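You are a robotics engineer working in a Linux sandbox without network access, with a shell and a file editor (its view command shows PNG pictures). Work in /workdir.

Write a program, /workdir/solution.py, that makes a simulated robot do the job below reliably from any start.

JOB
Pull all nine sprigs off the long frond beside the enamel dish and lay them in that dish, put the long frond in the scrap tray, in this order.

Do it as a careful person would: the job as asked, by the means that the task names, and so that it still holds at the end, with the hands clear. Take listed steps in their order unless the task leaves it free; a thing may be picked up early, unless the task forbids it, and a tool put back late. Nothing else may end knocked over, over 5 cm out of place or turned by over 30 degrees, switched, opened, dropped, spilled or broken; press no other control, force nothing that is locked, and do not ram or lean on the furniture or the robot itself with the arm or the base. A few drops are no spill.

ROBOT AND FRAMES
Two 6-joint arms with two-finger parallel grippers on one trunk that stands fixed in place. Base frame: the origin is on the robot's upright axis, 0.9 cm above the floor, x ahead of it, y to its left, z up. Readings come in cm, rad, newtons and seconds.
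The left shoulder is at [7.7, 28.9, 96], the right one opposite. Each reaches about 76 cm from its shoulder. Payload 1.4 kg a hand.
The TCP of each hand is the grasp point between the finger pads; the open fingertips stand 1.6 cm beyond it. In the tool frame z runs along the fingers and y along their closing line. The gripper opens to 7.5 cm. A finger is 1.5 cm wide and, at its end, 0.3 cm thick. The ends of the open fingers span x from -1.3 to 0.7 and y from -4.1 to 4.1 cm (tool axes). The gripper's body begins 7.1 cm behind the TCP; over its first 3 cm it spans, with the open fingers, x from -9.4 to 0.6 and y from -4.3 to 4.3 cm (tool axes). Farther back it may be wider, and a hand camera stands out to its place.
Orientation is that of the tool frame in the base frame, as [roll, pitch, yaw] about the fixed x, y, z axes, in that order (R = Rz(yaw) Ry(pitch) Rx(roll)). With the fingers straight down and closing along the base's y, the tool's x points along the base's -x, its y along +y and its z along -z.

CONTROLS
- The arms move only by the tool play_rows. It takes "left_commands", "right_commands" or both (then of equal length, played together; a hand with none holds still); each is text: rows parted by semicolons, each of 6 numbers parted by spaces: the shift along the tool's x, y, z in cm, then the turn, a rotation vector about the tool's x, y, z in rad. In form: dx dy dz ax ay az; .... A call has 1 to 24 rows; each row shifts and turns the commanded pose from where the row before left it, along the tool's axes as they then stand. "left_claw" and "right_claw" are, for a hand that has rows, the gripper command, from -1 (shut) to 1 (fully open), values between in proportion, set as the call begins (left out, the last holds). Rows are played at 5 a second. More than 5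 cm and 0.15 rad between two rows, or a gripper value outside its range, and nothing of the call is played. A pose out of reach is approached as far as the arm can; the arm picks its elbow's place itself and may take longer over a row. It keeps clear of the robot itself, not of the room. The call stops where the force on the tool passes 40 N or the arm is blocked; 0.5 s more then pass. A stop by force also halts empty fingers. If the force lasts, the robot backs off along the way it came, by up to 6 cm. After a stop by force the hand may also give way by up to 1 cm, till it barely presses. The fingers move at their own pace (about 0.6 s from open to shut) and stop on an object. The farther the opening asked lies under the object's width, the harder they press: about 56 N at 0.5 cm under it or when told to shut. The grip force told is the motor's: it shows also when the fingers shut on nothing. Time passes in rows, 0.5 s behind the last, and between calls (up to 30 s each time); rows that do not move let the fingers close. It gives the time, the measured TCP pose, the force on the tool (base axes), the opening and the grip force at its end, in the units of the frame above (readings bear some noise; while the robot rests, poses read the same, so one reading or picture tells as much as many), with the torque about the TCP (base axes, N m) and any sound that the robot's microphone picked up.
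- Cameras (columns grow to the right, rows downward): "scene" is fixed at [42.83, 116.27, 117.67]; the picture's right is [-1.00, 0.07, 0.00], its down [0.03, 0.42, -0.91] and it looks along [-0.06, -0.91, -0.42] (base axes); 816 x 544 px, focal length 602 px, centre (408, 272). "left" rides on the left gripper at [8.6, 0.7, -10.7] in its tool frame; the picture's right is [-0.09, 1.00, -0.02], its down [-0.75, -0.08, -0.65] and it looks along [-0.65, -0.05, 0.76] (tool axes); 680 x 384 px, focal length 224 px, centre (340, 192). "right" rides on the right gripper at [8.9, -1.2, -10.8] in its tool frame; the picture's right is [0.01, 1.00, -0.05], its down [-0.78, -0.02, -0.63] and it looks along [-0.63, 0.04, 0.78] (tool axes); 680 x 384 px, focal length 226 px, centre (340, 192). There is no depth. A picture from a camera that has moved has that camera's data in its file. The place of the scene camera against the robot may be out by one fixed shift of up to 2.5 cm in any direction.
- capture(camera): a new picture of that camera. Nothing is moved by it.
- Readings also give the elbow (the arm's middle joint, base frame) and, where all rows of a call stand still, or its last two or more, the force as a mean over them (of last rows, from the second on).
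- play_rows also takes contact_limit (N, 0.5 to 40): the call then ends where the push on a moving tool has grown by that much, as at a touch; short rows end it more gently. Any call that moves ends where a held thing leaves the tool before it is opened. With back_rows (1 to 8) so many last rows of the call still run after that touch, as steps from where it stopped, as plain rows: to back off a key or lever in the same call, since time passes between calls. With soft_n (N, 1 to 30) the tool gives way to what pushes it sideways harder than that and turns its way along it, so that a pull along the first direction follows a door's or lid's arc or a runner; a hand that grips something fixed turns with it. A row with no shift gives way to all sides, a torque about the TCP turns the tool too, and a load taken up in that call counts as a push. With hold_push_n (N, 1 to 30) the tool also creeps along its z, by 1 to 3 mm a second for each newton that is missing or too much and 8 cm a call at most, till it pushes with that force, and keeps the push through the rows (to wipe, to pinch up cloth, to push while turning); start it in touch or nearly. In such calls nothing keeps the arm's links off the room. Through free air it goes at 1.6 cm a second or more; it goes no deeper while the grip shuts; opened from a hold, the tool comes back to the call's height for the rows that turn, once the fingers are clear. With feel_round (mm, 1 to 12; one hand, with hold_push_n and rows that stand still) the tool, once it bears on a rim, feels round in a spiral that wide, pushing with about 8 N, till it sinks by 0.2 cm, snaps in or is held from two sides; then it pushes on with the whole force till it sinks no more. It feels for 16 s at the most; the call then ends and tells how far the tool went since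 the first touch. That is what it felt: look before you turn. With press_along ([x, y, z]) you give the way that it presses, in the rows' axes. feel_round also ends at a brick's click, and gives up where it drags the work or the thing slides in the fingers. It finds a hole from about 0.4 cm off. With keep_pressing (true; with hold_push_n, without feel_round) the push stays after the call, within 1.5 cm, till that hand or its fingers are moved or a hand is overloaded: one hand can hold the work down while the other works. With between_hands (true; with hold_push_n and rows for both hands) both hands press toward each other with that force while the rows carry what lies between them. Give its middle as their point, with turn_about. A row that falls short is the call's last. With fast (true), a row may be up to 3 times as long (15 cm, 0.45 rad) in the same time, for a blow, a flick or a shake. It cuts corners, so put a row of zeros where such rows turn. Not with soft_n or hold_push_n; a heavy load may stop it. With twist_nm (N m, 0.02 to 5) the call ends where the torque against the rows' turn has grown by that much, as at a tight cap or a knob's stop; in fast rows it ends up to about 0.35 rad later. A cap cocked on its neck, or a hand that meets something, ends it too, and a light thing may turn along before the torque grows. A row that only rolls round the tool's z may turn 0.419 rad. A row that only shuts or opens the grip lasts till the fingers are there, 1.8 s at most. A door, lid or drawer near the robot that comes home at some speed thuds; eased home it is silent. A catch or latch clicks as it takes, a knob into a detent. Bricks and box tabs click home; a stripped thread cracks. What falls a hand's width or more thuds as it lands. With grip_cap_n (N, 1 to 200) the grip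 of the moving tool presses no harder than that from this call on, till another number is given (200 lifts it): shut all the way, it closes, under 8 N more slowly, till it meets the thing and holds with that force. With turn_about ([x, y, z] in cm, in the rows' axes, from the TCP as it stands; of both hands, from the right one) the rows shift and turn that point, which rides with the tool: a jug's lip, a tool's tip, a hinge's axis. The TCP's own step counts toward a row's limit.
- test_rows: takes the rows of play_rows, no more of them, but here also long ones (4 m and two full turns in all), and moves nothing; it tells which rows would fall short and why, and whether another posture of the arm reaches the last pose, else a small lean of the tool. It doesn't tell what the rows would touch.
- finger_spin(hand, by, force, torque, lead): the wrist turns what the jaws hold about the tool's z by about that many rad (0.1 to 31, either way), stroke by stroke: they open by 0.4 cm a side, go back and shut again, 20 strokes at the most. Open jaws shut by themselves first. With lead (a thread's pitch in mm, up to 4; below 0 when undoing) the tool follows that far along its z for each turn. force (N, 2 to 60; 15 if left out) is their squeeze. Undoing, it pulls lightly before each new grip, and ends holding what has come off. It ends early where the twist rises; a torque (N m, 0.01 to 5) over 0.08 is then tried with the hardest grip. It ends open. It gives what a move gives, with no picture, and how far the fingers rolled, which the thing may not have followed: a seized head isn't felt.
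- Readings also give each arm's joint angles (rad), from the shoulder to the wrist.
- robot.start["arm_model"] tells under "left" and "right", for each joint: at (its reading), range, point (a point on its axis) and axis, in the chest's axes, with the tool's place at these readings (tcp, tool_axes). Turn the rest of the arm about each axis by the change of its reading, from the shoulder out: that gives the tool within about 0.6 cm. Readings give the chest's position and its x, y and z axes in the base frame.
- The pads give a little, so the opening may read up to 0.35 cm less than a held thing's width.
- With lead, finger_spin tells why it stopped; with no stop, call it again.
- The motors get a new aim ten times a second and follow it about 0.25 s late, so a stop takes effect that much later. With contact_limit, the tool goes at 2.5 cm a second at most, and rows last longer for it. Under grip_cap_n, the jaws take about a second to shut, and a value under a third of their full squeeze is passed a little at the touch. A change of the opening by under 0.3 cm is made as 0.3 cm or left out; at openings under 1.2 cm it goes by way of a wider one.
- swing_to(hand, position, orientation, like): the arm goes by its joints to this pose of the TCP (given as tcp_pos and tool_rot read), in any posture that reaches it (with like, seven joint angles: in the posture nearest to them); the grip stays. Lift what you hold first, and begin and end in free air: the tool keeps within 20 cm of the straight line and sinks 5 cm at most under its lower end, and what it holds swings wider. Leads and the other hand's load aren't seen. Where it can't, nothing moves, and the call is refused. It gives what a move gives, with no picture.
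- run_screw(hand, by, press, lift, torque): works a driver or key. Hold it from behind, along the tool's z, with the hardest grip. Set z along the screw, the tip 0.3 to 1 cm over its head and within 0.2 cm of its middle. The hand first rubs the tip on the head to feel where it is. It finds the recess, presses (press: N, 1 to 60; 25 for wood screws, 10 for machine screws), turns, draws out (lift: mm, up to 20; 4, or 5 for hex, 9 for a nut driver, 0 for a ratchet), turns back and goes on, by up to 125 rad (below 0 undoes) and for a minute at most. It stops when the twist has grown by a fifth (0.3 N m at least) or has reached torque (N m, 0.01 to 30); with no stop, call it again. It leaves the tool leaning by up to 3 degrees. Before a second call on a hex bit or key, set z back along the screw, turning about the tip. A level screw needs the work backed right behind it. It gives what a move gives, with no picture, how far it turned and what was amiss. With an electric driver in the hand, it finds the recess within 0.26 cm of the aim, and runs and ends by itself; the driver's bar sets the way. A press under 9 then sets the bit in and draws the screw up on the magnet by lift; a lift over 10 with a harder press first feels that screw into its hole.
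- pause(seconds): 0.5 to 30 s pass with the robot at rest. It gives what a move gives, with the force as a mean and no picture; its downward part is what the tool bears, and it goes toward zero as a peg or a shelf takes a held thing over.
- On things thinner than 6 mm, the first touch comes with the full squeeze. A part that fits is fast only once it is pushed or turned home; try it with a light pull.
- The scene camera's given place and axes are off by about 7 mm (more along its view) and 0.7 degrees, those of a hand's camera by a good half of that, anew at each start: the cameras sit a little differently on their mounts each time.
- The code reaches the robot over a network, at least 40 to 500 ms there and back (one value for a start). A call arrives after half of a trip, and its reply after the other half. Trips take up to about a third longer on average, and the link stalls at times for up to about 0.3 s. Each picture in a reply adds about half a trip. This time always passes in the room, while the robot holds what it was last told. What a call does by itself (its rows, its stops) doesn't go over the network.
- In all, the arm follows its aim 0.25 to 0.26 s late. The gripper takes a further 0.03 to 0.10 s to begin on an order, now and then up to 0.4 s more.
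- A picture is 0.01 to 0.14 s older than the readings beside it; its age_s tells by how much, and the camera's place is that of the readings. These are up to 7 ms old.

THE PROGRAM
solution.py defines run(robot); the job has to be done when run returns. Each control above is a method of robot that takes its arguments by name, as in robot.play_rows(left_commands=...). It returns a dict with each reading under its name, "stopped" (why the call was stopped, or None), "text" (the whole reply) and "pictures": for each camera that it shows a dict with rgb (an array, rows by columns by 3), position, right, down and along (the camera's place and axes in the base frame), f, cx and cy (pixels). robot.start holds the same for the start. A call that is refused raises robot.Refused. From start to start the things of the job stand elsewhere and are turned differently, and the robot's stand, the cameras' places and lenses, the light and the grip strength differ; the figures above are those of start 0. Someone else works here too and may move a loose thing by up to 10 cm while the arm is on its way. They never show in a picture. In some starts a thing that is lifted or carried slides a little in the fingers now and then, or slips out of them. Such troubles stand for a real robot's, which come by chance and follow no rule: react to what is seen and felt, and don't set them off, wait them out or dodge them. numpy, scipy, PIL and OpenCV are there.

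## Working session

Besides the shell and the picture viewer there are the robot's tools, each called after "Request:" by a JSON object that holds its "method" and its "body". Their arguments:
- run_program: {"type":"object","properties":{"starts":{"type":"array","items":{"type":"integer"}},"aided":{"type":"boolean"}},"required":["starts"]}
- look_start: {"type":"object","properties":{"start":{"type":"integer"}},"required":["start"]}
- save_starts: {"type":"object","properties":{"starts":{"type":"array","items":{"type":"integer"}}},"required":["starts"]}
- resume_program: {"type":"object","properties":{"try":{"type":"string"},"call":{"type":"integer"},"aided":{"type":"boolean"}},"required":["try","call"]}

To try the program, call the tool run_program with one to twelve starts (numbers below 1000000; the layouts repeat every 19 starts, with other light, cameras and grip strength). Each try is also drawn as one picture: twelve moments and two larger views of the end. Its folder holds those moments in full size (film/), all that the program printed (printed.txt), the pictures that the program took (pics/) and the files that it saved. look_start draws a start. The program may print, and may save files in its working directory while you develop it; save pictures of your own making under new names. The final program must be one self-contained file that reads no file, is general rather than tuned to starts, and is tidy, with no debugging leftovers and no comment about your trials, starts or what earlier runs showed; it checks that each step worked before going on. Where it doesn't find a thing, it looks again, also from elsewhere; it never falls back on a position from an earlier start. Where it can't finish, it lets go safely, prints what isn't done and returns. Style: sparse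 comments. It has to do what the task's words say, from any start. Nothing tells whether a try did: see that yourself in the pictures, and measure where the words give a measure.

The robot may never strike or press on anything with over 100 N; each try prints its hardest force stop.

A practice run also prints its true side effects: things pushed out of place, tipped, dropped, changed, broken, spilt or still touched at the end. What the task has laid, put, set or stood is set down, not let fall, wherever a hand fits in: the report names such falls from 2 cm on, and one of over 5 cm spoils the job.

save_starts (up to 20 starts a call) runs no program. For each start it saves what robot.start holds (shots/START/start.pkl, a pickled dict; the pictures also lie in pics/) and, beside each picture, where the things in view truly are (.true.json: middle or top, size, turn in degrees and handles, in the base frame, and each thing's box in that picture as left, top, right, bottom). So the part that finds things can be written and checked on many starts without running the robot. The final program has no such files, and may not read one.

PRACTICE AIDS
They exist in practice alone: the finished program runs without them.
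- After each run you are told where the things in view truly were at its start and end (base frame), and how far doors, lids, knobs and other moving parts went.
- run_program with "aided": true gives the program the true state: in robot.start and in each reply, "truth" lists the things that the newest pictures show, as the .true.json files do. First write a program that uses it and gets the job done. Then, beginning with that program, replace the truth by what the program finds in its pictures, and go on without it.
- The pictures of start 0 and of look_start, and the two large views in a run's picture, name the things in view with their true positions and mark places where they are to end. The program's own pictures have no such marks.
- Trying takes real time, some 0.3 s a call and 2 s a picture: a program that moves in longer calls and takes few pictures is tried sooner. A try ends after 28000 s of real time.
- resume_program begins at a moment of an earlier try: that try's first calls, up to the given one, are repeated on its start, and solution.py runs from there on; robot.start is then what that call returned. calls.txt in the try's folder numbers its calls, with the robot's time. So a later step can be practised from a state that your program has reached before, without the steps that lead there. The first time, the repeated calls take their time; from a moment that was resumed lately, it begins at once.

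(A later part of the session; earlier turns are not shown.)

```bash
cd /workdir && cat parts/p5*
```

```text
# ---------------------------------------------------------------- planning

# Heights over the bench: of a held frond, and of fingertips that cross the dish's rim or stay inside it.
CARRY_HEIGHT, CROSSING_HEIGHT, HOVER_HEIGHT = 4.6, 4.3, 3.5
FINGER_THICKNESS, RELEASE = 0.55, 1.6


class Grasp:
    """A tool pose in the frame of the thing that it takes."""

    def __init__(self, tool, width, opening, cost):
        self.tool, self.width, self.opening, self.cost = tool, width, opening, cost
        self.tips = tool(FINGERTIP)

    def resembles(self, other):
        return np.linalg.norm(self.tips - other.tips) < 2 and np.abs(self.tool.R[:, 0] - other.tool.R[:, 0]).max() < 0.12


def edge_grasps(points, others, leans, side_leans, backs):
    """Ways to pinch a sprig where both pads meet its outline squarely, with the fingers clear of other points.

    backs are the distances by which the hand may keep short of the sprig's widest place.
    """
    edge, along = polygon_points(convex(points[:, :2])), np.arange(-4, 4, 0.1)
    ways, costs = [], []
    for yaw in np.radians(np.arange(-180, 180, 5)):
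        frame = Pose.level(points.mean(0) * [1, 1, 0], yaw)
        own, outline, near = map(frame.inverse, (points, edge, others))
        cuts = np.abs(outline[:, 0] - along[:, None]) < 0.3
        chords = np.where(cuts, outline[:, 1], -9).max(1) - np.where(cuts, outline[:, 1], 9).min(1)
        sides, width = (own[:, 1].min(), own[:, 1].max()), np.ptp(own[:, 1])
        heights = [own[np.abs(own[:, 1] - side) < 0.3, 2].mean() for side in sides]
        spot = np.array([along[chords > chords.max() - 0.15].mean(), np.mean(sides), np.mean(heights)])
        ways.append((frame @ Pose(spot), near - lifted(spot[:2]), width, heights[1] - heights[0]))
        costs.append(8 * (width - chords.max()) + 0.3 * width)
    costs = ndimage.uniform_filter1d(costs, 5, mode="wrap")
    grasps = []
    for i, lean, back in itertools.product(np.flatnonzero(costs < costs.min() + 2.5), leans, backs):
        frame, near, width, step = ways[i]
        ahead, aside, up = (near + [back, 0, 0]).T
        abreast = (-ahead < 1.25 + min(0.4, 1.6 * lean) * up) & (ahead < 1.25 + np.maximum(0.4 * up, 0.1 + 1.3 * lean))
        beside = np.abs(aside[abreast]).min(initial=9) - width / 2
        gap = min((FULL_OPENING - width) / 2, 0.6 * (beside - FINGER_THICKNESS), 1.2)
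        cost = costs[i] + 4 * (1.2 - gap) ** 2 + lean + 8 * back ** 2
        grasps += [Grasp(hand_at(frame([-back, 0, 0]), frame.yaw, lean, side_lean, PAD), width, width + 2 * gap,
                         cost + 1.5 * (step - width * side_lean) ** 2 + 15 * side_lean ** 2)
                   for side_lean in side_leans if gap > 0.45]
    least = min((grasp.cost for grasp in grasps), default=0)
    return [Grasp(grasp.tool, grasp.width, grasp.opening, 1.5 * (grasp.cost - least)) for grasp in grasps]


def stem_grasp(along, yaw, lean, side_lean, below, cost):
    """A grasp across the stem whose lowest finger corner comes that far below the stem."""
    tool = hand_at([along, 0, STEM_RADIUS], yaw, lean, side_lean)
    lowest = tool([[x, 0, FINGERTIP[2]] for x in (-1.3, 0.7)])[:, 2].min()
    down = unit(np.cross([1, 0, 0], tool.R[:, 1]))
    return Grasp(tool.shifted(-(lowest + below) * down / down[2]), 2 * STEM_RADIUS, 2.4, cost)


def butt_grasps():
    """Holds on a lying frond that keep the hand and its camera as far from the sprigs as they can."""
    return [stem_grasp(along, -np.pi, lean, side_lean, 0, lean + 2 * abs(side_lean) + 20 * side_lean ** 2 + 0.3 * along)
            for along in (2.1, 3.0) for lean in np.arange(-0.55, 0.61, 0.05)
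            for side_lean in np.arange(-0.28, 0.29, 0.04)]


def air_grasps(places, leans):
    return [stem_grasp(along, -np.pi, lean, side_lean, 0.8, 0.3 * i + 0.5 * j + 2 * abs(side_lean))
            for i, along in enumerate(places) for j, lean in enumerate(leans) for side_lean in (0, 0.2, 0.4)]


def middle_grasps():
    return [stem_grasp(STEM_LENGTH / 2 + off, yaw, lean, side_lean, 0, 0.2 * abs(off) - lean + 3 * abs(side_lean))
            for off, yaw, lean, side_lean
            in itertools.product((0, -4, 4, 8), (0, -np.pi), (0, 0.15, 0.3), (0, -0.13, 0.13, -0.26, 0.26))]


def upright(hold):
    """A hold about the stem's middle, with the hand facing along x and not leaning aside."""
    R = rot(np.pi * (hold.R[1, 1] < 0) * UP) @ rot([-np.arctan(hold.R[2, 1] / hold.R[1, 1]), 0, 0])
    return Pose(-R @ STEM_MIDDLE, R) @ hold


def carry_height(hold):
    """Height for a held frond at which the hand's body, too, stays well off the bench."""
    return max(CARRY_HEIGHT, 2.5 - hold(HandShape(0).points)[:, 2].min())


class Site:
    """The dish and the tray on a free strip of bench, which has tall things along its far side."""

    def __init__(self):
        self.dish, self.tray = Dish(), Tray()
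        self.strip = self.near_end = None

    def is_clear(self, tool, opening):
        shape = HandShape(opening)
        along, aside, up = self.strip.inverse(tool(shape.points)).T
        behind = (along > -25) & (aside < -np.interp(up, (4, 9), (14, 11))) & (up < 16)
        rims = np.vstack([vessel.pose(vessel.edge) for vessel in (self.dish, self.tray)])
        return up.min() > 0.3 and not behind.any() and shape.distance(tool, rims) > 0.4

    def wrist_room(self, arm, p, R):
        """How far the wrist's motor keeps from the tall things, with a wider berth once it has brushed one."""
        _, aside, up = self.strip.inverse(arm.chain.wrist_motor(p, R)).T
        return np.maximum(aside + 10.5, up - 19) - min(arm.brushes, 3)

    def plan_meeting(self, holder, in_hand, seat, grasps, outline, pull):
        """Where one arm should hold the frond for the other: (cost, frond's pose, grasp), or None.

        A sprig, which is to go by pull, comes over a free part of the dish if it can; the stem over bare bench.
        """
        hold, now, dish, taker = in_hand.inverse, holder.pose @ in_hand, self.dish, holder.other
        corners = lifted(convex(outline[:, :2]))
        for_sprig = pull is not None
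        local = plane_grid((-39, 2), (-9, 12.1), 1 / 1.5, carry_height(hold)).reshape(-1, 3)
        exposure = np.interp(dish.edge_distance(local), (-5, 0, 4, 25), (0, 5, 5.5, 9) if for_sprig else (3, 1.2, 0, 0))

        def stations(grasp):
            return [grasp.tool, squared(grasp.tool).shifted(pull)] if for_sprig else [grasp.tool]

        def crowding(grasp):
            holding, taking = HandShape(2 * STEM_RADIUS), HandShape(grasp.opening)
            apart = min(min(taking.distance(tool, seat(holding.points)), holding.distance(seat, tool(taking.points)))
                        for tool in stations(grasp) + [grasp.tool.shifted(up * UP) for up in (4, 7)])
            over = min(taking.distance(tool, outline[::4], taking.BEHIND_FINGERS) for tool in stations(grasp))
            tight = 1.5 * max(3 - apart, 0) ** 2 + max(2.5 - over, 0) ** 2 + 10 * max(1.3 - min(apart, over), 0)
            return grasp.cost + tight if min(apart, over) > 0.4 else np.inf

        best = (np.inf, None, None)
        for least, grasp in sorted(((crowding(grasp), grasp) for grasp in grasps), key=lambda item: item[0]):
            hands = [(tool, grasp.opening) for tool in stations(grasp)] + [(hold, 1.0)]
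            fingers = np.vstack([finger_points(tool, opening) for tool, opening in hands])
            backdrop = grasp.tips + 3 * heading(hand_yaw(grasp.tool))
            options = []
            for yaw in self.strip.yaw + np.radians(np.arange(-54, 55, 6)) if least < best[0] else ():
                R = rot(yaw * UP)
                butts = dish.pose(local) - R @ (grasp.tips * [1, 1, 0])
                tips = dish.pose.inverse(butts[:, None] + fingers @ R.T)
                at_rim = np.abs(dish.edge_distance(tips)) < 2.2
                at_rim[:, -1] |= dish.edge_distance(tips[:, -1]) < 0
                rise = np.where(at_rim, CROSSING_HEIGHT - tips[..., 2], 0).max(1, initial=0)
                butts += np.outer(rise, UP)
                slack = np.minimum(holder.chain.slack(butts + R @ hold.p, R @ hold.R),
                                   taker.chain.slack(butts + R @ grasp.tool.p, R @ grasp.tool.R))
                berth = self.wrist_room(holder, butts + R @ hold.p, R @ hold.R)
                farthest = self.strip.inverse(butts[:, None] + corners @ R.T)[..., 1].min(1)
                astray = self.strip.inverse(butts + R @ [STEM_LENGTH / 3, 0, 0])[:, 1]
                room, tip_room = (dish.room(dish.pose.inverse(butts + R @ spot)) for spot in (backdrop, STEM_ENDS[1]))
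                cost = (least + exposure + 1.5 * rise + 1.3 * np.maximum(5 - room, 0)
                        + 0.7 * (not for_sprig) * np.maximum(3 - tip_room, 0)
                        + 0.03 * astray ** 2 + 1.5 * np.maximum(astray - 8, 0) + 10 * np.maximum(-berth, 0)
                        + 8 * np.maximum(0.3 - slack, 0) + 0.02 * np.linalg.norm(butts - now.p, axis=1)
                        + np.where((slack > 0.12) & (farthest > -13), 0, np.inf))
                options += [(cost[i], Pose(butts[i], R)) for i in np.argsort(cost)[:8] if cost[i] < best[0]]
            for cost, pose in sorted(options, key=lambda option: option[0]):
                if all(self.is_clear(pose @ tool, opening) for tool, opening in hands):
                    best = (cost, pose, grasp)
                    break
        return best if best[1] else None

    def plan_laying(self, arm, grasp, hull):
        """Tool pose in the dish's frame for a held sprig: on free floor, filling the dish from its far end."""
        dish, centre, edge = self.dish, lifted(hull.mean(0)), polygon_points(hull, 1.0)
        hold = squared(grasp.tool).shifted(-centre)
        leaves = np.vstack([edge, (edge[::3] + centre) / 2]) - centre
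        fingers = np.vstack([finger_points(hold, grasp.width + more) for more in (0, RELEASE)])
        spots = plane_grid((-10.2, 10.3), (-6, 6.1), 1 / 0.6).reshape(-1, 3)
        outward = heading(arm.bearing(dish.pose.p) - dish.pose.yaw - np.pi / 2)
        options = []
        for yaw in np.radians(np.arange(0, 360, 10)):
            points, tips = (spots[:, None] + part @ rot(yaw * UP).T for part in (leaves, fingers))
            inside = (dish.edge_distance(points).max(1) < -1.8) & (dish.edge_distance(tips).max(1) < -1.5)
            overlap = np.clip(1 - dish.room(points) / 0.5, 0, 1).mean(1)
            treading = np.clip(1.4 - dish.room(tips).min(1) / 0.6, 0, 1)
            packing = -spots[:, 0] - 0.5 * points[..., 0].min(1) - 0.25 * np.abs(spots[:, 1])
            for tilt in (0, 0.1, 0.2):
                R = rot(tilt * outward) @ rot(yaw * UP)
                height = np.maximum(np.minimum(6 * overlap, 1.5) - (leaves @ R[2]).min(),
                                    1.2 * treading - (fingers @ R[2]).min())
                places = spots + R @ hold.p + np.outer(dish.floor + height, UP)
                slack = arm.chain.slack(dish.pose(places), dish.pose.R @ R @ hold.R)
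                cost = packing + 120 * overlap + 6 * treading + 12 * tilt + np.where(inside & (slack > 0.1), 0, np.inf)
                options += [(cost[i], Pose(places[i], R @ hold.R))
                            for i in np.argsort(cost)[:20] if cost[i] < np.inf]
        tools = (tool for _, tool in sorted(options, key=lambda option: option[0]))
        return next((tool for tool in tools if self.is_clear(dish.pose @ tool, grasp.width + 1)), None)

    def plan_rest(self, arm, hold, spots):
        """Pose for a held frond over the strip: behind some spots, or as far back as can be reached."""
        along = self.strip.inverse(spots)[:, 0].min()
        for back, yaw in itertools.product(range(26, -24, -2), (0, -0.15, -0.3, -0.45)):
            pose = self.strip @ Pose.level([along - back, 1, carry_height(hold)], yaw) @ Pose([-14, 0, 0])
            if arm.slack(pose @ hold) > 0.08:
                return pose
        raise Setback("the frond can't be drawn back from the dish")

    def plan_scrapping(self, arm, hold):
        """Tool pose in the tray's frame that lays a stem, held in that way, along the tray's middle."""
        # From a hand that leans aside, the stem slides down the lower finger.
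        for roll in sorted(np.arange(-0.7, 0.71, 0.1), key=lambda roll: abs(abs(roll) - 0.3)):
            tool = Pose((self.tray.floor + STEM_RADIUS) * UP, rot([roll, 0, 0])) @ upright(hold)
            tool = tool.shifted(max(self.tray.floor + 0.3 - tool(FINGERTIP)[2], 0) * UP)
            if arm.slack(self.tray.pose @ tool) > 0.12 and self.is_clear(self.tray.pose @ tool, 1.0):
                return tool
        return None

    def resting_pose(self, pose):
        """How a bare stem comes to lie there on the bench, the dish and the tray."""
        along = np.linspace(-STEM_LENGTH / 2, STEM_LENGTH / 2, 67)
        middle = Pose.level(lifted(pose(STEM_MIDDLE)[:2], self.strip.p[2]), pose.yaw)
        support = np.zeros(len(along))
        for vessel, filling in ((self.dish, 1.5), (self.tray, 0)):
            distance = vessel.edge_distance((vessel.pose.inverse @ middle)(np.outer(along, [1, 0, 0])))
            support += np.where(distance < -0.7, vessel.floor + filling, vessel.height * (distance < 0))
        height, slope = min(((support - slope * along).max(), slope) for slope in np.linspace(-0.25, 0.25, 51))
        return middle @ Pose(height * UP, rot([0, -slope, 0])) @ Pose([-STEM_LENGTH / 2, 0, 0])

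    def stray_leaves(self, view, centre, radius):
        """Leaves of a single sprig that lies near a spot, outside the dish or on its rim; or None."""
        per_cm = 5
        grid = centre + plane_grid(*[(-radius - 10, radius + 10)] * 2, per_cm, SPRIG_HEIGHT / 2)
        along, aside, _ = np.moveaxis(self.strip.inverse(grid), -1, 0)
        leafy = np.nan_to_num(view.sample(view.unhidden(view.leaf), grid)) > 0.55
        leafy &= along > self.near_end + 4
        outside = np.float32(leafy & (self.dish.edge_distance(self.dish.pose.inverse(grid)) > 0)) / per_cm ** 2
        close, wide = (cv2.filter2D(outside, -1, disc(reach * per_cm)) for reach in (3, 10))
        likely = (close > 1) & (wide < 60) & (np.linalg.norm(grid - centre, axis=-1) < radius)
        likely &= (-11.5 < aside) & (aside < 20) & (unit(view.camera.p - grid)[..., 2] > 0.5)
        note("   strays?", close.max(), wide.max(), likely.any())  #dbg
        if not likely.any():
            return None
        spot, points = grid[likely][blur(outside, 1.5 * per_cm)[likely].argmax()], grid[leafy]
        for reach in (3, 3.3, 3.6):
            leaves = points[np.linalg.norm(points - spot, axis=1) < reach]
            spot = leaves.mean(0)
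        return leaves
```

```bash
cd /workdir && cat parts/p1* parts/p2*
```

```text
"""Pull the sprigs off the frond, lay them in the enamel dish, put the stem in the scrap tray.

The right hand learns the frond's shape from several pictures and holds it by its butt just
over the dish. The left hand lines up on one sprig after another by its own camera, pulls it
off and lays it down; then it takes the bare stem over. Lengths are in cm, angles in rad.
"""
import contextlib
import itertools

import cv2
import numpy as np
from scipy import ndimage
from scipy.optimize import least_squares
from scipy.spatial.transform import Rotation

UP = np.array([0.0, 0.0, 1.0])
FINGERS_DOWN = np.diag([-1.0, 1.0, -1.0])
FULL_OPENING = 7.5
# Places in the tool frame.
FINGERTIP, FINGER_POINT = np.array([0.0, 0.0, 1.6]), np.array([0.7, 0.0, 1.6])
PAD, CAMERA, MOTOR = np.array([-0.4, 0.0, -0.2]), np.array([8.8, 0.0, -10.8]), np.array([-10.0, 0.0, -16.0])


class Setback(Exception):
    """A step did not work out."""


# ---------------------------------------------------------------- geometry

def unit(v):
    v = np.asarray(v, float)
    return v / (np.linalg.norm(v, axis=-1, keepdims=True) + 1e-12)


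def dot(a, b):
    return (a * b).sum(-1)


def wrap(angle):
    return (angle + np.pi) % (2 * np.pi) - np.pi


def heading(angle):
    return np.array([np.cos(angle), np.sin(angle), 0.0])


def rot(vector):
    return cv2.Rodrigues(np.array(vector, float))[0]


def rotvec(matrix):
    return Rotation.from_matrix(matrix).as_rotvec()


def lifted(xy, z=0.0):
    xy = np.asarray(xy, float)
    return np.concatenate([xy, np.full(xy.shape[:-1] + (1,), z)], -1)


def convex(xy):
    return cv2.convexHull(np.float32(xy))[:, 0].astype(float)


def plane_grid(x_range, y_range, per_cm, z=0.0):
    x, y = np.meshgrid(np.arange(*x_range, 1 / per_cm), np.arange(*y_range, 1 / per_cm))
    return np.dstack([x, y, np.full_like(x, z)])


def blur(image, sigma):
    return cv2.GaussianBlur(np.float32(image), (0, 0), sigma)


def disc(radius):
    return cv2.getStructuringElement(cv2.MORPH_ELLIPSE, (2 * int(round(radius)) + 1,) * 2)


def softened(residuals, scale):
    return residuals / np.sqrt(1 + (residuals / scale) ** 2)


class Pose:
    def __init__(self, p=(0.0, 0.0, 0.0), R=np.eye(3)):
        self.p, self.R = np.array(p, float), np.array(R, float)

    @staticmethod
    def level(p, yaw):
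        return Pose(p, rot(yaw * UP))

    def __call__(self, points):
        return np.asarray(points, float) @ self.R.T + self.p

    def __matmul__(self, other):
        return Pose(self(other.p), self.R @ other.R)

    @property
    def inverse(self):
        return Pose(-self.p @ self.R, self.R.T)

    @property
    def yaw(self):
        return np.arctan2(self.R[1, 0], self.R[0, 0])

    def shifted(self, by):
        return Pose(self.p + by, self.R)

    def turned(self, vector, about):
        turn = rot(vector)
        return Pose(about + turn @ (self.p - about), turn @ self.R)


def hand_at(spot, yaw, lean=0.0, side_lean=0.0, part=FINGERTIP):
    """Tool pose with a part of the hand at a spot and the camera looking toward yaw."""
    R = rot(yaw * UP) @ rot([side_lean, 0, 0]) @ rot([0, -lean, 0]) @ FINGERS_DOWN
    return Pose(spot - R @ part, R)


def squared(tool):
    """The tool rolled about its pads so that both fingers are at one height."""
    across = tool.R[:, 1]
    return tool.turned(np.cross(across, unit(across * [1, 1, 0])), tool(PAD))


def finger_points(tool, opening):
    return tool(FINGER_POINT + np.outer([-0.5, 0.5], [0, opening, 0]))


def hovering(tool, z):
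    return tool.shifted((z - tool(FINGER_POINT)[2]) * UP)


def hand_yaw(tool):
    return np.arctan2(-tool.R[1, 0] - tool.R[0, 1], tool.R[1, 1] - tool.R[0, 0])


def hand_path(start, goal, step, turn):
    """Poses along a straight line; the hand turns by way of facing ahead, as its wrist needs."""
    yaws = hand_yaw(start), hand_yaw(goal)
    first, last = (rot(-yaw * UP) @ pose.R for yaw, pose in zip(yaws, (start, goal)))
    tilt = rotvec(first.T @ last)
    angle = np.linalg.norm(first @ tilt + (yaws[1] - yaws[0]) * UP)
    count = int(np.ceil(max(np.linalg.norm(goal.p - start.p) / step, angle / turn, 1)))
    return [Pose(start.p + part * (goal.p - start.p), rot(yaw * UP) @ first @ rot(part * tilt))
            for part, yaw in zip(np.linspace(0, 1, count + 1), np.linspace(*yaws, count + 1))]


class HandShape:
    """Boxes in the tool frame round the fingers, body, wrist and camera."""

    BEHIND_FINGERS = slice(2, None)

    def __init__(self, opening):
        half = opening / 2
        boxes = np.array([
            [-3.0, 0.7, half + 0.9, -1.2, 1.0], [-6.0, 0.7, min(half + 2.0, 4.8), -4.0, -1.2],
            [-8.5, 0.7, min(half + 3.0, 4.8), -7.1, -4.0], [-9.5, 0.7, 4.6, -10.2, -7.1],
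            [-8.0, -0.8, 3.6, -15.0, -10.2], [-10.0, 1.2, 5.6, -28.0, -15.0],
            [7.0, 10.6, 2.6, -12.6, -9.0], [0.0, 7.0, 1.2, -12.5, -10.0]])
        self.low = np.c_[boxes[:, 0], -boxes[:, 2], boxes[:, 3]]
        self.high = np.c_[boxes[:, 1], boxes[:, 2], boxes[:, 4]]
        parts = np.array(list(itertools.product((0, 0.5, 1), repeat=3)))
        self.points = (self.low[:, None] + parts * (self.high - self.low)[:, None]).reshape(-1, 3)

    def distance(self, tool, points, boxes=slice(None)):
        local = tool.inverse(points)[:, None]
        outside = np.maximum(self.low[boxes] - local, local - self.high[boxes])
        inside = np.minimum(outside.max(-1), 0)
        return (np.linalg.norm(np.maximum(outside, 0), axis=-1) + inside).min()


class Chain:
    """Closed-form inverse kinematics of one arm."""

    LEAST_ELBOW = 0.70

    def __init__(self, start, side):
        model = start["arm_model"][side]
        chest = Pose(start["chest position"], np.array(start["chest axes"]).T)
        limits = np.array(model["range"], float)
        free = limits[:, 1] > limits[:, 0]
        self.low, self.high = limits[free].T.copy()
        self.low[2] = self.LEAST_ELBOW
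        points = chest(model["point"])[free]
        axes = (np.array(model["axis"], float) @ chest.R.T)[free]
        tool = chest @ Pose(model["tcp"], np.array(model["tool_axes"]).T)
        wrist = points[5] + axes[5] * dot(points[4] - points[5], axes[5])
        self.base = np.r_[points[0, :2], points[1, 2]]
        self.offset = np.linalg.norm(points[1] - self.base)
        self.links = np.linalg.norm(np.diff(np.vstack([points[1:4], wrist]), axis=0), axis=1)
        self.wrist = tool.inverse(wrist)
        _, _, pitch, _, sway = self.wrist_frame(tool.p, tool.R)
        self.signs = np.sign(dot(axes, np.array([UP, pitch, pitch, pitch, sway, -tool.R[:, 2]])))
        self.zero = 0.0
        self.zero = np.array(model["at"], float)[free] - self.joints(tool.p, tool.R)

    def wrist_frame(self, p, R):
        wrist = p + R @ self.wrist - self.base
        radial = unit(wrist * [1, 1, 0])
        pitch = np.cross(UP, radial)
        link = unit(R[..., 2] - pitch * dot(R[..., 2], pitch)[..., None])
        return wrist, radial, pitch, link, np.cross(link, pitch)

    def joints(self, p, R):
        wrist, radial, pitch, link, sway = self.wrist_frame(p, R)
        upper, fore, last = self.links
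        end = wrist - last * link
        out, up = dot(end, radial) - self.offset, end[..., 2]
        cosine = (out ** 2 + up ** 2 - upper ** 2 - fore ** 2) / (2 * upper * fore)
        elbow = np.arccos(np.clip(cosine, -1, 1)) - np.maximum(cosine - 1, 0)
        shoulder = np.arctan2(out, up) - np.arctan2(fore * np.sin(elbow), upper + fore * np.cos(elbow))
        return self.zero + self.signs * np.stack([
            np.arctan2(radial[..., 1], radial[..., 0]), shoulder, elbow,
            np.pi - np.arctan2(dot(link, radial), -link[..., 2]) - shoulder - elbow,
            np.arcsin(np.clip(dot(R[..., 2], pitch), -1, 1)),
            np.arctan2(-dot(sway, R[..., 1]), -dot(sway, R[..., 0]))], -1)

    def slack(self, p, R):
        """Angle left to the nearest joint limit or to the robot's chest; below zero the pose is out of reach."""
        q, camera, motor = self.joints(p, R), p + R @ CAMERA - self.base, p + R @ MOTOR - self.base
        off_chest = np.minimum(np.maximum(camera[..., 0] - 12, camera[..., 2] + 8.5), motor[..., 0] - 12) / 12
        return np.minimum(np.minimum(q - self.low, self.high - q).min(-1), off_chest)

    def drawn_in(self, pose):
        """The pose itself, or the nearest one toward the shoulder that is within reach."""
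        spots = pose.p + np.outer(np.arange(0, 16, 0.2), unit((self.base - pose.p) * [1, 1, 0]))
        return Pose(spots[(self.slack(spots, pose.R) > 0).argmax()], pose.R)

    def wrist_motor(self, p, R):
        """The end of the motor that sticks out from the wrist, away from the robot."""
        wrist, _, _, _, sway = self.wrist_frame(p, R)
        return self.base + wrist + 10 * sway

    def wrist_axes(self, tool):
        _, _, pitch, _, sway = self.wrist_frame(tool.p, tool.R)
        return np.array([pitch, sway, tool.R[:, 2]])


# ---------------------------------------------------------------- robot

MOST_ROWS = 24
MOST_PUSH = 8


def stated_camera(picture):
    axes = np.array([picture[name] for name in ("right", "down", "along")], float).T
    return Pose(picture["position"], Rotation.from_matrix(axes).as_matrix())


class View:
    """One picture with its camera, and colour measures balanced on the grey gripper."""

    def __init__(self, picture, camera, tool, opening, wrist_axes):
        self.picture, self.camera, self.tool = picture, camera, tool
        self.opening, self.wrist_axes = opening, wrist_axes
        self.f = float(picture["f"])
        self.centre = np.array([picture["cx"], picture["cy"]], float) - 0.5
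        self.rgb = np.asarray(picture["rgb"])  #dbg
        logs = np.log(blur(picture["rgb"], 0.6) + 8)
        self.light = logs @ np.float32([0.4, 0.4, 0.2])
        body = tool(plane_grid((-8.6, -7.4), (-2.5, 2.5), 4, 0.3)[..., ::-1])
        grey = np.nanmedian(self.sample(logs, body).reshape(-1, 3), 0)
        logs -= grey
        self.green = logs @ np.float32([-0.75, 1, -0.25])
        self.blue = logs @ np.float32([-0.6, -0.4, 1])
        self.leaf = np.clip((self.green - 0.08) / 0.26, 0, 1)
        ridge = cv2.morphologyEx(blur(self.green, 0.8), cv2.MORPH_TOPHAT, disc(9))
        self.stalk = np.clip((ridge - 0.04) / 0.08, 0, 1) * (cv2.dilate(self.green, disc(2)) < 0.29)
        self.clutter = np.zeros(self.leaf.shape, bool)
        dull = (np.abs(blur(self.green, 1)) < 0.12) & (np.abs(blur(self.blue, 1)) < 0.13)
        self.light -= grey.mean()
        dull &= self.light < 0.45
        self.near_hand = self.hand_outline()
        self.hidden = cv2.morphologyEx(np.uint8(dull), cv2.MORPH_OPEN, disc(1)) & self.near_hand

    def hand_outline(self):
        mask = np.zeros(self.light.shape, np.uint8)
        half = self.opening / 2
        parts = [list(itertools.product((-9.5, 1.0), (-6, 6), (-11.5, -6.6)))]
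        for side in (-1, 1):
            ends = itertools.product((-1.6, 1.1), (side * (half - 0.5), side * (half + 0.9)), (2.1,))
            roots = itertools.product((-9.5, 1.1), (side * (half - 0.5), side * (half + 4)), (-7.1,))
            parts.append(list(ends) + list(roots))
        for corners in parts:
            cv2.fillConvexPoly(mask, np.int32(convex(self.pixels(self.tool(corners)))), 1)
        return mask

    def pixels(self, points):
        local = self.camera.inverse(points)
        return self.centre + self.f * local[..., :2] / np.maximum(local[..., 2:], 0.05)

    def rays(self, pixels):
        return unit(lifted((pixels - self.centre) / self.f, 1.0) @ self.camera.R.T)

    def sample(self, image, points):
        """The image at a grid of points in the room; nan outside the picture."""
        return cv2.remap(np.float32(image), np.float32(self.pixels(points)), None,
                         cv2.INTER_LINEAR, borderValue=(np.nan,) * 4)

    def unhidden(self, image, margin=1):
        return np.where(cv2.dilate(self.hidden, disc(margin)) > 0, np.nan, image)

    def uncluttered(self, image, margin=1):
        return np.where(self.clutter, np.nan, self.unhidden(image, margin))


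class Arm:
    """Moves one arm in poses that allow for the measured skew of its wrist."""

    def __init__(self, robot, side):
        self.robot, self.side, self.other = robot, side, None
        self.chain = Chain(robot.start, side)
        self.skew = np.zeros(3)
        self.camera_shift = np.zeros(3)
        self.opening, self.last_full = FULL_OPENING, None
        self.pops = self.brushes = 0
        self.read(robot.start)
        self.command = self.reading
        self.mount = self.reading.inverse @ stated_camera(robot.start["pictures"][side])

    def read(self, reply):
        angles = reply[self.side + "_tool_rot"]
        self.reading = Pose(reply[self.side + "_tcp_pos"], Rotation.from_euler("xyz", angles).as_matrix())
        if not self.empty:
            self.last_full = self.pose
        self.opening = float(reply[self.side + "_gripper_width"])
        self.force = np.array(reply[self.side + "_contact_force"], float)
        self.pops += sum(line.count("pop") for line in reply["text"].splitlines() if line.startswith("heard:"))

    def skewed(self, pose, way=1):
        return pose.turned(way * self.skew @ self.chain.wrist_axes(pose), pose.p)

    @property
    def pose(self):
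        return self.skewed(self.reading)

    @property
    def empty(self):
        return self.opening < 0.1

    @property
    def pushing(self):
        return np.linalg.norm(self.force) > MOST_PUSH

    @property
    def aim(self):
        return self.skewed(self.command)

    def slack(self, pose):
        pose = self.skewed(pose, -1)
        return float(self.chain.slack(pose.p, pose.R))

    def bearing(self, spot):
        return np.arctan2(spot[1] - self.chain.base[1], spot[0] - self.chain.base[0])

    def play(self, rows, **options):
        text = "; ".join(" ".join(f"{value:.5f}" for value in row) for row in rows)
        reply = self.robot.play_rows(**{self.side + "_commands": text}, **options)
        self.read(reply)
        self.other.read(reply)
        for row in rows:
            self.command = self.command @ Pose(row[:3], rot(row[3:]))
        if "out of reach" in reply["text"] and not self.pushing:
            note("     SHORT", [line for line in reply["text"].splitlines() if "out of reach" in line][0][55:])  #dbg
            self.command = self.reading
        brushed = "leant on" in reply["text"]
        self.brushes += brushed
        if reply["stopped"]:
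            note("     SHORT", reply["stopped"])  #dbg
            self.command, self.other.command = self.reading, self.other.reading
            raise Setback(reply["stopped"])
        if brushed:
            raise Setback(f"the {self.side} arm brushed against something")

    def move(self, pose, speed=16.0, via=()):
        path = [self.command]
        for goal in (*via, pose):
            for waypoint in hand_path(path[-1], self.skewed(goal, -1), speed / 5, min(0.13, 0.012 * speed))[1:]:
                path += hand_path(path[-1], self.chain.drawn_in(waypoint), 4.5, 0.145)[1:]
        rows = [np.r_[(b.p - a.p) @ a.R, rotvec(a.R.T @ b.R)] for a, b in itertools.pairwise(path)]
        for first in range(0, len(rows), MOST_ROWS):
            self.play(rows[first:first + MOST_ROWS])
        if np.linalg.norm(self.reading.p - self.command.p) > 1.4: note("     SHORT", self.side, self.reading.p - self.command.p, self.slack(pose))  #dbg

    def shift(self, by, speed=6.0):
        self.move(self.aim.shifted(by), speed)

    def settle(self, pose, speed=6.0, within=0.12, tries=3):
        """Go to a pose and work off the lag that the joints' friction leaves."""
        if np.linalg.norm(pose.p - self.pose.p) > 1.5:
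            self.move(pose.shifted(0.25 * UP * (pose.p[2] > self.pose.p[2] - 1)), speed)
        for attempt in range(tries):
            miss = pose.p - self.pose.p
            turn = np.linalg.norm(rotvec(self.aim.R.T @ pose.R))
            if self.pushing or (np.abs(miss).max() < within and turn < 0.015):
                break
            lead = np.clip(self.aim.p + miss * (0.8 if attempt > 1 else 1) - pose.p, -2, 2)
            self.move(pose.shifted(lead), speed)
        if self.pushing:
            self.move(Pose(self.pose.p + unit(self.force), self.aim.R), speed)
            raise Setback(f"the {self.side} hand met something")

    def touch_down(self, deepest):
        """Sink in small steps till the hand stops following, then take the push off."""
        held_up = 0
        while self.command.p[2] > deepest - 1.2 and held_up < 2 and not self.pushing:
            before = self.reading.p[2]
            self.shift(-0.25 * UP)
            stuck = before - self.reading.p[2] < 0.07 and self.reading.p[2] - self.command.p[2] > 0.3
            held_up = held_up + 1 if stuck else 0
        self.shift((self.reading.p[2] - self.command.p[2] - 0.15) * UP)
        note("   touched", held_up == 2, self.reading.p[2] - deepest)  #dbg

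    def park(self, height):
        pose = hand_at(lifted(self.chain.base[:2] * [1, 1.3] + [28, 0], height), 0)
        if np.linalg.norm(pose.p - self.pose.p) > 3:
            self.move(pose)

    def open(self, width):
        claw = float(np.clip(2 * width / FULL_OPENING - 1, -1, 1))
        for _ in range(3):
            if abs(self.opening - min(width, FULL_OPENING)) > 0.3:
                self.play([np.zeros(6)], **{self.side + "_claw": claw})

    def grip(self, force):
        """Shut the jaws with that force; gives the opening once they have come to rest."""
        self.play([np.zeros(6)] * 4, grip_cap_n=force, **{self.side + "_claw": -1})
        for _ in range(3):
            before = self.opening
            self.play([np.zeros(6)] * 2)
            if abs(self.opening - before) < 0.12:
                break
        return self.opening

    def look(self):
        return self.view(self.robot.capture(camera=self.side)["pictures"][self.side])

    def calibrate(self, views):
        """Put the camera's mount right by the fingertips; gives the views anew."""
        shift = fingertip_shift(views)
        if shift is None or np.abs(self.camera_shift + shift).max() > 2:
            raise Setback(f"the {self.side} fingertips weren't made out")
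        self.camera_shift = self.camera_shift + shift
        note("   camera shift", self.side, self.camera_shift)  #dbg
        return [self.view(view.picture) for view in views]

    def view(self, picture):
        self.reading = stated_camera(picture) @ self.mount.inverse
        tool = self.pose
        camera = tool @ self.mount.shifted(self.camera_shift)
        return View(picture, camera, tool, self.opening, self.chain.wrist_axes(tool))

    def viewpoint(self, spot, yaw, height, ahead=0.35):
        """A reachable pose whose camera, that high over a spot, sees it that far off the tool's z."""
        bearing = self.bearing(spot)
        yaw = bearing + np.clip(wrap(yaw - bearing), -1.8, 1.8)
        for lean in np.arange(-0.15, 1.0, 0.05):
            R = rot(lean * heading(bearing - np.pi / 2)) @ rot(yaw * UP) @ FINGERS_DOWN
            ray = R @ [-np.sin(ahead), 0, np.cos(ahead)]
            pose = Pose(spot + ray * height / ray[2] - R @ CAMERA, R)
            if self.slack(pose) > 0.06:
                return pose
        return None

    def look_at(self, spot, yaw, height, ahead=0.35):
        pose = self.viewpoint(np.asarray(spot, float), yaw, height, ahead)
        if pose is not None:
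            self.move(pose)
        return self.look()
```

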